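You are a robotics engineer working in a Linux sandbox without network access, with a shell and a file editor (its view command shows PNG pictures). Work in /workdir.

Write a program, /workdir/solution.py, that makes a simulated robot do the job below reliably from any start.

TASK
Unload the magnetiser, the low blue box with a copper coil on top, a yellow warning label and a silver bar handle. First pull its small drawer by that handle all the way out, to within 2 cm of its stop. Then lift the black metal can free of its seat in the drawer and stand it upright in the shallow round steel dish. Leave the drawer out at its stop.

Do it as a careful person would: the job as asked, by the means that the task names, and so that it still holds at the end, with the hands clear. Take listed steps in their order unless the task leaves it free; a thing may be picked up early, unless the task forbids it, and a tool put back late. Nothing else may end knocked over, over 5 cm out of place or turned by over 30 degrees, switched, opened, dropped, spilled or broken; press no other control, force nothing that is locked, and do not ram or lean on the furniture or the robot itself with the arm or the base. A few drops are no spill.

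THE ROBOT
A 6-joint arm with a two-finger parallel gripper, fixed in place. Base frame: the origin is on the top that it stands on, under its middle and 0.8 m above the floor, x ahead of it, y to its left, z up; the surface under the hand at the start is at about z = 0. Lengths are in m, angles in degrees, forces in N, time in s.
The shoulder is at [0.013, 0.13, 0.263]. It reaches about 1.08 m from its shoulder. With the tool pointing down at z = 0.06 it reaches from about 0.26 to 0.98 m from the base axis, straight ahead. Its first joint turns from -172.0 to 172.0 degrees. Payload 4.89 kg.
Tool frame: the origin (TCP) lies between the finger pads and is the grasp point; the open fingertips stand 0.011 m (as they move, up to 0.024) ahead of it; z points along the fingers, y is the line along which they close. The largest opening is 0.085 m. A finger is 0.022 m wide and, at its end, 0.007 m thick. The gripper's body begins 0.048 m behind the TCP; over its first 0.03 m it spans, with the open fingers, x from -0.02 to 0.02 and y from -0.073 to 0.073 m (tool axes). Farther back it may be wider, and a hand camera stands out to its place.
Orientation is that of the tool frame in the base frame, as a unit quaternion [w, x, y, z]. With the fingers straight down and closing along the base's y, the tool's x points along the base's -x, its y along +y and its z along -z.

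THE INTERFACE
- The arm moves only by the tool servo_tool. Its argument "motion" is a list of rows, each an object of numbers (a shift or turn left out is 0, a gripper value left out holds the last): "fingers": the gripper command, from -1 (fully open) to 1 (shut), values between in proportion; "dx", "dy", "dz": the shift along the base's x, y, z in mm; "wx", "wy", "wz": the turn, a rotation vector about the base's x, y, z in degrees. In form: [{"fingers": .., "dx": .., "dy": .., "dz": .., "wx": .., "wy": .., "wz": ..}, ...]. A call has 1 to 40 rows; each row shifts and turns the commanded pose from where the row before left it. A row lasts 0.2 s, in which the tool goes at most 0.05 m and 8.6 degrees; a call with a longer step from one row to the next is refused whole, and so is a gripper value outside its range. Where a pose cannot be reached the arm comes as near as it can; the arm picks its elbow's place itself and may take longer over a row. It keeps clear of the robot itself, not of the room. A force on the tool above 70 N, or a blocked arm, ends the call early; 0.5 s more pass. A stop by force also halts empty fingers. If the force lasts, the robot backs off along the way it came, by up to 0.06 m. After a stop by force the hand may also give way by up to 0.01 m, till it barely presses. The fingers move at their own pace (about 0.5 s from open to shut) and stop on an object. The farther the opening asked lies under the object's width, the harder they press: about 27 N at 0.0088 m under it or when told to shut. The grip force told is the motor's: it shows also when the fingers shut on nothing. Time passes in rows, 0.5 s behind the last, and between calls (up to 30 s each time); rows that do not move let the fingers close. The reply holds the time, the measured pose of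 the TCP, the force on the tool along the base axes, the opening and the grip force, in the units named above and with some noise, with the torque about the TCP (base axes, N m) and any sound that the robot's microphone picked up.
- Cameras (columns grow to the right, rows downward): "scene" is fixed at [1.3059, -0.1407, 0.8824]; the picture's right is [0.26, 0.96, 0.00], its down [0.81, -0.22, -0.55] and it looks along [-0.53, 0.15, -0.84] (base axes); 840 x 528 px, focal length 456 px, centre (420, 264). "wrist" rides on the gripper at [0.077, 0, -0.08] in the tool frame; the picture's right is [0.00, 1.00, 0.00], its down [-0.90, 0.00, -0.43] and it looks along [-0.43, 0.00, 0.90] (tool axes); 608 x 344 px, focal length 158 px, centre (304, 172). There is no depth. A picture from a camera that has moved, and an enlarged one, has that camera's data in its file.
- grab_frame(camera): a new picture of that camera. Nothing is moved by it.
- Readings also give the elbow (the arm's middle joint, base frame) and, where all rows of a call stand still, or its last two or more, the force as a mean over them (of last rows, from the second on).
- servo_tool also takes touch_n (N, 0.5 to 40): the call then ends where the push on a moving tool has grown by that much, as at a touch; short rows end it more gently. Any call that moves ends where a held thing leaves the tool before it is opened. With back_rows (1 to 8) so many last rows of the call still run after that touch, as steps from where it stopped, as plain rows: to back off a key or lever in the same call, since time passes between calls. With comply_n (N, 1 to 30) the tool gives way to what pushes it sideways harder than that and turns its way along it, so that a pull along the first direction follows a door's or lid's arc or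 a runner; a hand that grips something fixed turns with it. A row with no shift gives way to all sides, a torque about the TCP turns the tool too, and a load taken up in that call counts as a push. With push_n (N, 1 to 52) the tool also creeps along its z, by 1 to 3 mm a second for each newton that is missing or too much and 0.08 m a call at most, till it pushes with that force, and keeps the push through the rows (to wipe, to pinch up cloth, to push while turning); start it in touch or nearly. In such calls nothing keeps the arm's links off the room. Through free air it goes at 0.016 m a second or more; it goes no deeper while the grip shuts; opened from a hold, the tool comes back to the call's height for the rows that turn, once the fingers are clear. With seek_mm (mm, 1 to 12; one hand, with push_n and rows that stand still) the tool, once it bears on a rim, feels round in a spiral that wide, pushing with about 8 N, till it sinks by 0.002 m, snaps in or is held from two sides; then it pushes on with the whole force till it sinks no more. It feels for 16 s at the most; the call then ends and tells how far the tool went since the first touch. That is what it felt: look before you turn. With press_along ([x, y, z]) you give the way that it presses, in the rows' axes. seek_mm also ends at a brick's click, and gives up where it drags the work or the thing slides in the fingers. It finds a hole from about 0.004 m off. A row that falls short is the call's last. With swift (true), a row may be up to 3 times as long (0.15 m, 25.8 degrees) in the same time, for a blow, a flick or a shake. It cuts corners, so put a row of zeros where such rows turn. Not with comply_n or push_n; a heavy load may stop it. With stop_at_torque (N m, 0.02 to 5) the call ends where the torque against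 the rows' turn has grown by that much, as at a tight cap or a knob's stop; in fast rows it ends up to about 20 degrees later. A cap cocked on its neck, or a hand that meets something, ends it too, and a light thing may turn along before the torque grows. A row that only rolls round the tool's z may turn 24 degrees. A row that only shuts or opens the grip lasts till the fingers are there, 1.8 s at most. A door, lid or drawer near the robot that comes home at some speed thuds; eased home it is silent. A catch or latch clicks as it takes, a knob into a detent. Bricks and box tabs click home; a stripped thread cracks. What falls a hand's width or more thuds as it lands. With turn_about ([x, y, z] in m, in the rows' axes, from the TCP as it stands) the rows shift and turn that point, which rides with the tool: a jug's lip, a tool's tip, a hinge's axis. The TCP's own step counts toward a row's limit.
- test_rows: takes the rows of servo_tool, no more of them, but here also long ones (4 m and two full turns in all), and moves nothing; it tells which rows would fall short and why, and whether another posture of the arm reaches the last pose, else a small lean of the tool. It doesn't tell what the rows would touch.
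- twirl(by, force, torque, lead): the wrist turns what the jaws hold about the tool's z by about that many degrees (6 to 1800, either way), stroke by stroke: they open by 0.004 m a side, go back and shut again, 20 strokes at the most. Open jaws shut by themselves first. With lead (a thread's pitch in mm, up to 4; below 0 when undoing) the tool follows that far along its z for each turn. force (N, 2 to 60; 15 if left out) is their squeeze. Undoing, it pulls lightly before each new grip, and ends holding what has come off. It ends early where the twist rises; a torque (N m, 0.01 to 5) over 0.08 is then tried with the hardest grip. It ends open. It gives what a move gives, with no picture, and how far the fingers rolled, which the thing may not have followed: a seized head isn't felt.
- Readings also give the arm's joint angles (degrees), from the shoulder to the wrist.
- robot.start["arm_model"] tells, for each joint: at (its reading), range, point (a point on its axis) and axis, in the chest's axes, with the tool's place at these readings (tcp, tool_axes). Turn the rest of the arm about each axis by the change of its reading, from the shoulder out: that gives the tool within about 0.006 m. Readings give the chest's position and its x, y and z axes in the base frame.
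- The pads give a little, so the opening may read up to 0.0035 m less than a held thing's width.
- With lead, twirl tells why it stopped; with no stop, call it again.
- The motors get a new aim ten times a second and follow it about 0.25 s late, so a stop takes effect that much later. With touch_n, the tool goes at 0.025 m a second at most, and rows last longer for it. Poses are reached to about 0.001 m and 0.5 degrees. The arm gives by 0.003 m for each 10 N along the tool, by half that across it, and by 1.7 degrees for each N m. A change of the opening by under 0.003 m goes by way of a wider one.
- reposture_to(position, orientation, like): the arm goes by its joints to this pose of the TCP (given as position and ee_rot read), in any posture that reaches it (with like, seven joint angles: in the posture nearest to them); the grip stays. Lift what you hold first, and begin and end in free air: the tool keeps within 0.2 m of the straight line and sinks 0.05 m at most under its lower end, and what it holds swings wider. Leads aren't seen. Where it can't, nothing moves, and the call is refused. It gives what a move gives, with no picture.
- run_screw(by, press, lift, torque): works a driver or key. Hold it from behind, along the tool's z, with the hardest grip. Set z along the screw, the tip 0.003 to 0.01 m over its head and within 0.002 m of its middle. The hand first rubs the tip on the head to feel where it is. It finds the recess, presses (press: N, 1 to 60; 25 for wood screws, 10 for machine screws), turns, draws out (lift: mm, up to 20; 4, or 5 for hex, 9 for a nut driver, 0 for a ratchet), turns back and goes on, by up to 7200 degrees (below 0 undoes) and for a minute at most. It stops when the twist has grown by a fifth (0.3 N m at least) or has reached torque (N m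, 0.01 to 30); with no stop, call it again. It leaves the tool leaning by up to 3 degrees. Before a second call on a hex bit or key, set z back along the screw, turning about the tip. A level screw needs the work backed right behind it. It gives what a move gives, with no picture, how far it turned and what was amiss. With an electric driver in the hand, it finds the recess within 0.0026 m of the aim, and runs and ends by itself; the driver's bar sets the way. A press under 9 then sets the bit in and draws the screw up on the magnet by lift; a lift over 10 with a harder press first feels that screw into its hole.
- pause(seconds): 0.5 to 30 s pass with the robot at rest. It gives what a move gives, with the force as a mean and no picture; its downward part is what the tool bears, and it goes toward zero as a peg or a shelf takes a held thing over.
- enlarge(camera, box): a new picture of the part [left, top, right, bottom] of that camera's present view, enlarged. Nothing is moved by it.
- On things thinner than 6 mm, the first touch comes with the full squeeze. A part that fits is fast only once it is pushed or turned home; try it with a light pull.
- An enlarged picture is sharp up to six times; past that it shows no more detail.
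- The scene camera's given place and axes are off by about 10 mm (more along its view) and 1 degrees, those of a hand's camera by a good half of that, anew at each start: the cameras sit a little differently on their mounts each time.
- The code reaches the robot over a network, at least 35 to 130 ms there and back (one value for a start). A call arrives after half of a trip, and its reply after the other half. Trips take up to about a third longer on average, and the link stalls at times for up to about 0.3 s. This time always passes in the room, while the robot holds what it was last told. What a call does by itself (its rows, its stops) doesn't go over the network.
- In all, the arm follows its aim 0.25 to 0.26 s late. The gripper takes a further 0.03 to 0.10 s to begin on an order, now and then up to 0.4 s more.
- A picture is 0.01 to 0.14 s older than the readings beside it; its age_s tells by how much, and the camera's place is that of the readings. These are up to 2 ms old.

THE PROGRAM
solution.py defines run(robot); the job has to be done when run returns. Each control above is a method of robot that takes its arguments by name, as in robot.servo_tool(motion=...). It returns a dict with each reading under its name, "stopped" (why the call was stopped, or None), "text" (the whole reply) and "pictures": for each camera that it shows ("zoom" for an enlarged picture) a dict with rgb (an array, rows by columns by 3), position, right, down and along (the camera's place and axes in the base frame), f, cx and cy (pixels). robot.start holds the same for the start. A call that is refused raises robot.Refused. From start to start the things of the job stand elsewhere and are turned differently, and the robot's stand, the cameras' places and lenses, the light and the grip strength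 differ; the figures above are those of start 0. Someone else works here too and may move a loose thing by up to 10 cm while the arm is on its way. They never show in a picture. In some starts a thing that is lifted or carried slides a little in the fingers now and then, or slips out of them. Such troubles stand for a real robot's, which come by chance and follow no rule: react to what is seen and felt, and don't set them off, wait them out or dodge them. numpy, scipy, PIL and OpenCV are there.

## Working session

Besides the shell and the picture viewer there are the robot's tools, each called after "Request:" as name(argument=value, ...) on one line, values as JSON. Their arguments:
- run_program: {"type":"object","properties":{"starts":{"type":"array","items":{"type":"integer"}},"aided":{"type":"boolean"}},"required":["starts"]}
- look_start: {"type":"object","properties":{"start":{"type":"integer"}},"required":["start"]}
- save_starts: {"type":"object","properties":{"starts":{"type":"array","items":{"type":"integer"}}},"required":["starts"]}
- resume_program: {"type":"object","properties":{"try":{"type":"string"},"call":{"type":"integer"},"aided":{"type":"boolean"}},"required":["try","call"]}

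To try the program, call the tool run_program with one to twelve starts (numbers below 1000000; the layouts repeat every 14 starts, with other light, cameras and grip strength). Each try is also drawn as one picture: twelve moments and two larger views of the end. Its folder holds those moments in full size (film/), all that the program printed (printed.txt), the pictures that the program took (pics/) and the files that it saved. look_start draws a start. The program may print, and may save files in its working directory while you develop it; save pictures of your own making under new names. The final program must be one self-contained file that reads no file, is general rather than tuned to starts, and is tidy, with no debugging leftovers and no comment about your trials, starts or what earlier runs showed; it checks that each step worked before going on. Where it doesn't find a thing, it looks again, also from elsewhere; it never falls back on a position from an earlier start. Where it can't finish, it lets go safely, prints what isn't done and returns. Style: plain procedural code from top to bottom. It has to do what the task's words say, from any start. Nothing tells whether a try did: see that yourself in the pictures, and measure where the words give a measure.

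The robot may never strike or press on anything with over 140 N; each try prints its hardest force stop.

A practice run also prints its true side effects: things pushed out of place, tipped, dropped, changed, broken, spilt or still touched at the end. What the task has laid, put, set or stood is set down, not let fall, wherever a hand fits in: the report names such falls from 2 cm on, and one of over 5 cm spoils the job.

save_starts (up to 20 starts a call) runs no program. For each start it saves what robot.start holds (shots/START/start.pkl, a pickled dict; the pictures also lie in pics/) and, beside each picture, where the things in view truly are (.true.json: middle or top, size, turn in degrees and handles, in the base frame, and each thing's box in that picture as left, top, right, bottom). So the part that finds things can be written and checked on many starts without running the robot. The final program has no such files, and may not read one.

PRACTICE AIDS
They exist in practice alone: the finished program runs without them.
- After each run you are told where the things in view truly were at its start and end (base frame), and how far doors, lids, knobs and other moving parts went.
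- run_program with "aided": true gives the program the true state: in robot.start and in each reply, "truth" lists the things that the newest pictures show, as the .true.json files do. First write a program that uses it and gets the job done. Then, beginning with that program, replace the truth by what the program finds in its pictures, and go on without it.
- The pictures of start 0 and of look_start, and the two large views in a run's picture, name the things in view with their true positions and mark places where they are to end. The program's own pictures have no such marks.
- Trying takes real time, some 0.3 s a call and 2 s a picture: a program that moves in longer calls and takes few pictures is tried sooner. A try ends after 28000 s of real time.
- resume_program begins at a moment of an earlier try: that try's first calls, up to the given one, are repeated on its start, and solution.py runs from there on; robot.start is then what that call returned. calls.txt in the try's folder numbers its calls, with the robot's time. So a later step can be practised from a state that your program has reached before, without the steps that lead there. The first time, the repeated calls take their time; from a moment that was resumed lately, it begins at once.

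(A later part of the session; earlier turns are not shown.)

```bash
cd /workdir; cat src/c_cam.py src/d_find.py
```

```text
# ---------------------------------------------------------------- pictures

def camera_of(picture, mount):
    """The picture's camera, corrected by the mount error (shift and turn in the camera's axes)."""
    axes = np.column_stack([picture["right"], picture["down"], picture["along"]])
    return {"place": np.array(picture["position"]) + axes @ mount[:3],
            "axes": axes @ Rot.from_rotvec(mount[3:]).as_matrix(),
            "f": picture["f"], "centre": np.array([picture["cx"], picture["cy"]]) - 0.5,
            "rgb": picture["rgb"]}


def project(cam, points):
    local = (np.asarray(points) - cam["place"]) @ cam["axes"]
    return cam["centre"] + cam["f"] * local[..., :2] / np.maximum(local[..., 2:], 1e-4)


def sample(image, pixels, outside=np.nan):
    """Values of a one-channel image at sub-pixel places."""
    return ndimage.map_coordinates(image, [pixels[..., 1], pixels[..., 0]], order=1, cval=outside)


def channels(rgb):
    return np.moveaxis(rgb.astype(np.float32), -1, 0)


def look(job, target=None, reach=0.0):
    """A hand camera picture: the whole view, or enlarged to show `reach` around a target point."""
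    if target is None:
        return job.robot.grab_frame(camera="wrist")["pictures"]["wrist"]
    first, pose = camera_of(job.robot.start["pictures"]["wrist"], job.mount), tool_pose(job)
    turn = rotation_of(pose) * rotation_of(job.first_pose).inv()
    cam = dict(first, place=pose[:3] + turn.apply(first["place"] - job.first_pose[:3]),
               axes=turn.as_matrix() @ first["axes"])
    size = np.array(cam["rgb"].shape[1::-1], float)
    depth = max((target - cam["place"]) @ cam["axes"][:, 2], 0.02)
    half = size / 2 * np.clip(2 * cam["f"] * reach / depth / size[1], 1 / 6, 1)
    middle = np.clip(project(cam, target), half, size - half)
    box = np.concatenate([middle - half, middle + half]).round().astype(int).tolist()
    return job.robot.enlarge(camera="wrist", box=box)["pictures"]["zoom"]


# ---------------------------------------------------------------- finding the magnetiser

def is_yellow(rgb):
    r, g, b = channels(rgb)
    return (np.minimum(r, g) - b > 0.3 * np.maximum(r, g) + 8) & (g > 0.65 * r) & (g < 1.25 * r)


def is_blue(rgb):
    r, g, b = channels(rgb)
    return (b > 1.2 * r + 3) & (b > 1.08 * g)


def label_blobs(rgb):
    """Outlines of the yellow patches that lie on blue, the largest first."""
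    yellow = cv2.morphologyEx(is_yellow(rgb).astype(np.uint8), cv2.MORPH_CLOSE, np.ones((3, 3)))
    blue = is_blue(rgb)
    hulls = [cv2.convexHull(c) for c in cv2.findContours(yellow, cv2.RETR_EXTERNAL, cv2.CHAIN_APPROX_NONE)[0]]
    found = []
    for hull in sorted(hulls, key=cv2.contourArea, reverse=True)[:30]:
        inside = cv2.fillConvexPoly(np.zeros_like(yellow), hull, 1)
        ring = cv2.dilate(inside, np.ones((9, 9))) > cv2.dilate(inside, np.ones((5, 5)))
        if inside.sum() >= 12 and blue[ring].mean() > 0.6:
            found.append(hull[:, 0].astype(float))
    return found


def label_corners(rgb):
    """The four corners of the warning label in an enlarged picture, or None."""
    blobs = label_blobs(rgb)
    if not blobs:
        return None
    hull = blobs[0].astype(np.float32)
    for slack in (0.01, 0.02, 0.03, 0.05):
        quad = cv2.approxPolyDP(hull, slack * cv2.arcLength(hull, True), True)[:, 0].astype(float)
        if len(quad) == 4:
            break
    else:
        return None
    r, _, b = channels(rgb)
    warmth = ndimage.gaussian_filter(r - b, 0.7)
    offsets = np.arange(-3, 5.01, 0.25)
    for _ in range(2):
        lines = []
        for a, c in zip(quad, np.roll(quad, -1, axis=0)):
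            normal = np.array([c[1] - a[1], a[0] - c[0]]) / np.linalg.norm(c - a)
            normal *= np.sign(normal @ (a - quad.mean(axis=0)))
            along = a + np.linspace(0.12, 0.88, 30)[:, None] * (c - a)
            profiles = sample(warmth, along[:, None] + offsets[:, None] * normal)
            if np.isnan(profiles).any():
                return None
            fall = np.maximum(-np.gradient(profiles, axis=1), 0)
            fall = np.maximum(fall - 0.6 * fall.max(axis=1, keepdims=True), 0) + 1e-9
            edge = along + (fall @ offsets / fall.sum(axis=1))[:, None] * normal
            dx, dy, x, y = cv2.fitLine(edge.astype(np.float32), cv2.DIST_HUBER, 0.5, 0.01, 0.01)[:, 0]
            lines.append(np.array([dy, -dx, dx * y - dy * x], float))
        meets = np.cross(np.roll(lines, 1, axis=0), lines)
        quad = meets[:, :2] / meets[:, 2:]
    return quad


def label_model(label):
    """Corners of the label from its middle, turn (radians), width and height."""
    across = np.array([np.cos(label[3]), np.sin(label[3]), 0.0]) * label[4]
    return label[:3] + np.array([[-1, -1], [1, -1], [1, 1], [-1, 1]]) / 2 @ np.array([across, UP * label[5]])


def label_from_one_view(cam, corners):
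    """The upright label of known size that explains the corners, or None."""
    rays = np.column_stack([(corners - cam["centre"]) / cam["f"], np.ones(4)]) @ cam["axes"].T
    sight = rays.mean(axis=0)
    guess = np.append(cam["place"] + 0.35 * sight, np.arctan2(-sight[0], sight[1]))
    if cv2.contourArea(corners.astype(np.float32), oriented=True) > 0:
        corners = corners[::-1]
    fits = [least_squares(lambda p, k=k: (project(cam, label_model(np.append(p, LABEL_SIZE)))
                                          - np.roll(corners, k, axis=0)).ravel(), guess, x_scale=0.1)
            for k in range(4)]
    best = min(fits, key=lambda fit: fit.cost)
    if np.abs(best.fun).max() > 0.04 * np.ptp(corners, axis=0).max() or not 0.08 < best.x[2] < 0.17:
        return None
    return np.append(best.x, LABEL_SIZE)


def search_label(job):
    """Look over the bench from one place after another for the yellow label on the blue drawer."""
    move(job, [shifted(tool_pose(job), UP * max(TRAVEL_HEIGHT - tool_pose(job)[2], 0.001))])
    for x, y, lean, side in ((0.60, -0.15, 0, 25), (0.75, -0.20, 0, 25), (0.45, -0.30, 15, 20),
                             (0.50, 0.10, 20, 0), (0.60, 0.15, 0, -25)):
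        move(job, [[x, y, TRAVEL_HEIGHT, 0, lean, side]])
        cam = camera_of(look(job), job.mount)
        for blob in label_blobs(cam["rgb"])[:4]:
            ray = cam["axes"] @ np.append((blob.mean(axis=0) - cam["centre"]) / cam["f"], 1.0)
            zoom = camera_of(look(job, cam["place"] + ray, np.ptp(blob, axis=0).max() / cam["f"]), job.mount)
            corners = label_corners(zoom["rgb"])
            label = None if corners is None else label_from_one_view(zoom, corners)
            if label is not None:
                return label
    return None


def fit_label_and_mount(label, views):
    """The label's pose and size and the camera's mount error that agree best with all views."""
    def misfit(p):
        errors = []
        for picture, corners in views:
            cam = camera_of(picture, p[6:])
            errors.append((project(cam, label_model(p[:6])) - corners).ravel() / cam["f"] / 0.001)
        return np.concatenate(errors + [p[6:9] / 0.01, p[9:] / 0.02, (p[4:6] - LABEL_SIZE) / 0.001])

    fit = least_squares(misfit, np.append(label, np.zeros(6)), x_scale=0.01, loss="soft_l1")
    return fit.x[:6], fit.x[6:], np.sqrt(np.mean(fit.fun ** 2))


def place_magnetiser(job, label):
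    job.origin, job.yaw = label[:3] - UP * LABEL_HEIGHT, np.degrees(label[3])


def locate_magnetiser(job):
    """View the label from several sides to place the machine and to calibrate the hand camera."""
    for _ in range(2):
        label = search_label(job)
        if label is None:
            continue
        place_magnetiser(job, label)
        views = []
        for heading, lean, side, distance in ((-55, -30, 19, 0.19), (0, 0, 25, 0.25), (-30, 0, 55, 0.17),
                                              (76, 44, 10, 0.17), (0, 0, 40, 0.14)):
            if not travel(job, backed(np.append(label[:3], [job.yaw + heading, lean, side]), distance)):
                continue
            picture = look(job, label[:3], 0.06)
            corners = label_corners(picture["rgb"])
            if corners is not None:
                expected = project(camera_of(picture, job.mount), label_model(label))
                expected += corners.mean(axis=0) - expected.mean(axis=0)
                orders = [np.roll(corners[::way], k, axis=0) for way in (1, -1) for k in range(4)]
                views.append((picture, min(orders, key=lambda order: np.abs(order - expected).sum())))
        if len(views) >= 4:
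            label, mount, misfit = fit_label_and_mount(label, views)
            if misfit < 2.0:
                job.mount = mount
                place_magnetiser(job, label)
                return
    raise NotDone("the magnetiser was not found")


def measure_drawer(job):
    """How far the drawer stands out, by its label."""
    label = from_machine(job, UP * LABEL_HEIGHT, job.out)
    for heading, side, distance in ((0, 35, 0.17), (25, 45, 0.21), (-20, 25, 0.26)):
        if travel(job, backed(np.append(label, [job.yaw + heading, 0, side]), distance)):
            cam = camera_of(look(job, label, 0.5 * distance), job.mount)
            corners = label_corners(cam["rgb"])
            seen = None if corners is None else label_from_one_view(cam, corners)
            if seen is not None:
                sight = to_machine(job, seen[:3]) - to_machine(job, cam["place"])
                eye = to_machine(job, cam["place"])
                return -(eye[1] + sight[1] * (LABEL_HEIGHT - eye[2]) / sight[2])
    raise NotDone("the drawer's label is out of sight")


# ---------------------------------------------------------------- finding the can and the dish

def view(job, target=None, reach=0.0):
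    """A corrected camera with maps of lightness and tint, blank where the hand and its load are."""
    cam = camera_of(look(job, target, reach), job.mount)
    pose = tool_pose(job)
    hidden = np.zeros(cam["rgb"].shape[:2], np.uint8)
    parts = [box_corners(box) for box in finger_boxes(job.reading["grip_width"])]
    for part in parts + ([] if job.held is None else [can_points(*job.held)]):
        pixels = np.clip(project(cam, pose[:3] + rotation_of(pose).apply(part)), -3e4, 3e4).astype(np.int32)
        cv2.fillConvexPoly(hidden, cv2.convexHull(pixels), 1)
    smooth = channels(cv2.GaussianBlur(cam["rgb"] / job.grey, (0, 0), 0.8))
    r, g, b = np.log(np.where(hidden, np.nan, smooth) + 12.0)
    return dict(cam, light=np.maximum(np.maximum(r, g), b), green=g - (r + b) / 2, warm=r - b)


def spots_in_view(cam, height, spacing):
    """A grid of points at a height, as far as the camera sees them and the arm might reach them."""
    x, y = np.meshgrid(np.arange(-1.3, 1.3, spacing), np.arange(-1.3, 1.3, spacing))
    spots = np.column_stack([x.ravel(), y.ravel(), np.full(x.size, height)])
    near = (np.hypot(x, y).ravel() < 1.3) & (np.linalg.norm(spots - cam["place"], axis=1) < 0.7)
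    return spots[near & np.isfinite(sample(cam["light"], project(cam, spots)))]


def outline_mean(values, pixels):
    """Mean along outlines, weighted by their length in the picture; hidden stretches count as 0."""
    weights = np.linalg.norm(np.gradient(pixels, axis=-2), axis=-1) + 1e-9
    axes = tuple(range(1, values.ndim))
    return (np.nan_to_num(values) * weights).sum(axis=axes) / weights.sum(axis=axes)


def can_outline(cam, middles, axes, grow):
    """Pixels along the two ends and the two sides of the silhouette of cans enlarged by `grow`."""
    radius, half = CAN_RADIUS + grow, CAN_HEIGHT / 2 + grow
    to_camera = cam["place"] - middles
    above = (to_camera * axes).sum(axis=1, keepdims=True)
    aside = np.linalg.norm(to_camera - above * axes, axis=1, keepdims=True) + 1e-9
    front = (to_camera - above * axes) / aside
    side = np.cross(axes, front)
    tangent = np.arccos(np.minimum(CAN_RADIUS / aside, 1.0))
    t = np.linspace(-1, 1, 14)[None]
    ends = [np.where(end * above > CAN_HEIGHT / 2, np.pi + t * (np.pi - tangent), t * tangent) for end in (-1, 1)]
    angle = np.stack(ends + [tangent + 0 * t, -tangent + 0 * t], axis=1)[..., None]
    level = np.stack([0 * t - 1, 0 * t + 1, t, t], axis=1)[..., None]
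    middles, axes, front, side = (v[:, None, None] for v in (middles, axes, front, side))
    return project(cam, middles + half * level * axes + radius * (np.cos(angle) * front + np.sin(angle) * side))


def can_score(cams, cans, gap):
    """Near 1 where the pictures are black just inside a can's outline and lighter just outside."""
    total = 0.0
    for cam in cams:
        inner, outer = (can_outline(cam, cans[:, :3], can_axes(cans), grow) for grow in (-gap, gap))
        light, green, warm = (sample(cam[name], inner) for name in ("light", "green", "warm"))
        lighter = sample(cam["light"], outer) - light
        tint = np.hypot(sample(cam["green"], outer), sample(cam["warm"], outer)) - np.hypot(green, warm)
        black = np.clip((np.log(115.0) - light) / 0.4, 0, 1) * np.clip((0.4 - np.hypot(green, warm)) / 0.2, 0, 1)
        total = total + outline_mean(np.tanh(lighter / 0.7 + tint / 0.25) * black, inner)
    return total / len(cams)


def dish_outline(cam, dishes, grow):
    """Pixels along the rims of dishes enlarged by `grow`."""
    ring = np.array([toward(angle) for angle in range(0, 360, 5)])
    return project(cam, dishes[:, None] + (DISH_RADIUS + grow) * ring)


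def dish_score(cams, dishes, gap):
    """Near 1 where the pictures are grey just inside a dish's rim and green just outside."""
    total = 0.0
    for cam in cams:
        inner, outer = (dish_outline(cam, dishes, grow) for grow in (-gap, gap))
        inside, outside = sample(cam["green"], inner), sample(cam["green"], outer)
        grey = np.clip((0.12 - np.abs(inside)) / 0.06, 0, 1)
        total = total + outline_mean(np.tanh((outside - inside) / 0.08) * grey, inner)
    return total / len(cams)


def best_fit(score, cams, guesses, steps):
    """The best of the guesses, refined on ever finer grids (a step of 0 keeps a value), and its score."""
    if len(guesses) == 0:
        return None, 0.0
    grid = np.stack(np.meshgrid(*[np.arange(-2, 3) * s if s else [0.0] for s in steps]), -1).reshape(-1, len(steps))
    best = guesses[np.argmax(score(cams, guesses, 0.007))]
    for scale, gap in ((1.0, 0.005), (0.5, 0.003), (0.25, 0.002), (0.125, 0.0015)):
        tries = best + grid * scale
        best = tries[np.argmax(score(cams, tries, gap))]
    return best, score(cams, best[None], 0.003)[0]


def dish_in_view(job, guess=None):
    """The middle of the dish's rim as seen from where the hand is, or None."""
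    height = job.origin[2] + DISH_HEIGHT
    cam = view(job)
    spots = spots_in_view(cam, height, 0.008)
    if guess is not None:
        spots = spots[np.linalg.norm(spots - guess, axis=1) < 0.16]
    dish, score = best_fit(dish_score, [cam], spots, (0.004, 0.004, 0))
    if score < 0.25:
        return None
    cam = view(job, dish, 0.11)
    dish, score = best_fit(dish_score, [cam], dish[None], (0.004, 0.004, 0))
    note('dish', dish, score)
    if score < 0.42:
        return None
    if job.held is None and job.can is None:
        pixels = project(cam, dish + box_surface(((-0.04, 0.04), (-0.04, 0.04), (0.0, 0.0)), 0.005))
        steel = np.array([np.nanmedian(sample(channel, pixels)) for channel in channels(cam["rgb"])])
        job.grey = np.clip(np.nan_to_num(steel / steel.mean(), nan=1.0), 0.8, 1.2)
    return dish


def dish_unmoved(job):
    """Whether what the hand and the can leave in view of the dish's rim lies where it did."""
    cam = view(job, job.dish, 0.11)
    inner, outer = (dish_outline(cam, job.dish[None], grow) for grow in (-0.003, 0.003))
    in_view = outline_mean(np.isfinite(sample(cam["light"], inner) + sample(cam["light"], outer)) * 1.0, inner)[0]
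    dish, score = best_fit(dish_score, [cam], job.dish[None], (0.004, 0.004, 0))
    note('unmoved', dish, score, in_view)
    return in_view > 0.2 and score > 0.5 * in_view and np.linalg.norm(dish - job.dish) < 0.01


def bench_lookouts(job):
    """Poses from which the hand camera sees the bench in front of the machines."""
    return [np.append(from_machine(job, [x, y, 0.30]), [job.yaw + heading, lean, 0.0])
            for x, y, heading, lean in ((0.21, -0.17, 0, 10), (0.31, -0.15, 0, 20), (0.10, -0.28, 20, 10),
                                        (-0.08, -0.22, 0, 0), (0.25, -0.30, 60, 15), (0.05, -0.12, -90, 0))]


def locate_dish(job):
    for pose in bench_lookouts(job):
        dish = dish_in_view(job) if travel(job, pose) else None
        if dish is not None:
            job.dish = dish
            return
    raise NotDone("the steel dish was not found")


def ground_under(job, points):
    """Height of what a thing would rest on at these places: bench, plinth, tray or dish."""
    local = to_machine(job, points)
    height = np.zeros(len(points))
    for (x, y, z, _), out in ((PLINTH, 0.0), (TRAY, job.out)):
        over = (x[0] < local[:, 0]) & (local[:, 0] < x[1]) & (y[0] < local[:, 1] + out) & (local[:, 1] + out < y[1])
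        height[over] = z[1]
    height[np.linalg.norm((points - job.dish)[:, :2], axis=1) < DISH_RADIUS - 0.02] = DISH_FLOOR
    return job.origin[2] + height


def resting_cans(job, places, heading, tilt):
    """Cans that stand (tilt 0) or lie (tilt 90) at the places."""
    height = ground_under(job, places) + (CAN_RADIUS if tilt else CAN_HEIGHT / 2)
    return np.column_stack([places[:, :2], height, np.tile([heading, tilt], (len(places), 1))])


def can_in_view(job, cam):
    """The standing or lying can that best explains one picture, and its score."""
    spots = spots_in_view(cam, job.origin[2] + 0.05, 0.007)
    darkest = ndimage.minimum_filter(np.nan_to_num(cam["light"], nan=9.0), 9)
    fits = []
    for tilt, headings, turn in ((0, [0], 0), (90, range(0, 180, 15), 5)):
        cans = resting_cans(job, spots, 0, tilt)
        free = distance_to(machine_solids(job), to_machine(job, cans[:, :3])) > CAN_RADIUS - 0.01
        cans = cans[free & (sample(darkest, project(cam, cans[:, :3])) < np.log(80.0))]
        guesses = np.vstack([cans + [0, 0, 0, heading, 0] for heading in headings])
        fits.append(best_fit(can_score, [cam], guesses, (0.004, 0.004, 0, turn, 0)))
    return max(fits, key=lambda fit: fit[1])


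def can_in_views(job, cams, guess):
    """The can near a guess that best explains all pictures: standing, lying flat or, least likely, propped up."""
    around = guess[:3] + list(product(np.arange(-0.04, 0.041, 0.005), np.arange(-0.04, 0.041, 0.005), [0.0]))
    sight = (guess[:3] - cams[0]["place"]) / np.linalg.norm(guess[:3] - cams[0]["place"])
    flat = np.vstack([resting_cans(job, around, heading, 90) for heading in range(0, 180, 15)])
    propped = np.array([np.append(guess[:3] + far * sight, [heading, tilt]) for far, heading, tilt
                        in product(np.arange(-0.06, 0.061, 0.006), range(0, 360, 15), (20, 35, 50, 65, 80))])
    fits = [best_fit(can_score, cams, resting_cans(job, around, 0, 0), (0.003, 0.003, 0, 0, 0)),
            best_fit(can_score, cams, flat, (0.003, 0.003, 0, 5, 0)),
            best_fit(can_score, cams, propped, (0.004, 0.004, 0.004, 5, 5))]
    note('views', *fits, cams=cams)
    doubts = (0.0, 0.04, 0.08 if fits[2][0][4] > 10 else 1.0)
    return fits[np.argmax([score - doubt for (_, score), doubt in zip(fits, doubts)])]


def can_lookouts(job, place):
    """Poses from which the hand camera sees a place aslant from above."""
    ground = np.append(place[:2], job.origin[2])
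    return [np.append(ground + height * UP - back * toward(job.yaw + heading), [job.yaw + heading, lean, 0.0])
            for height, heading, lean, back in ((0.25, 0, 20, 0.04), (0.20, 8, 35, 0.09), (0.22, 70, 0, -0.02),
                                                (0.24, 45, 25, 0.06), (0.27, -10, 20, 0.14))]


def locate_can(job, place):
    """Find the can, first near a place, then anywhere on the bench, and confirm it from other sides."""
    job.can = None
    for number, pose in enumerate(can_lookouts(job, place)[:3] + bench_lookouts(job)):
        if not travel(job, pose):
            continue
        cams = [view(job, place, 0.12) if number == 0 else view(job)]
        can, score = can_in_view(job, cams[0])
        note('can1', can, score, cams=cams)
        if score < 0.3:
            continue
        for other in can_lookouts(job, can):
            new_side = np.linalg.norm(other[:3] - pose[:3]) > 0.08 or np.abs(other[3:] - pose[3:]).max() > 10
            if len(cams) < 3 and new_side and travel(job, other):
                cams.append(view(job, can[:3], 0.09))
        can, score = can_in_views(job, cams, can)
        note('can2', can, score, len(cams))
        if len(cams) > 1 and score > 0.42:
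            job.can = can
            return
    raise NotDone("the can was not found")
```

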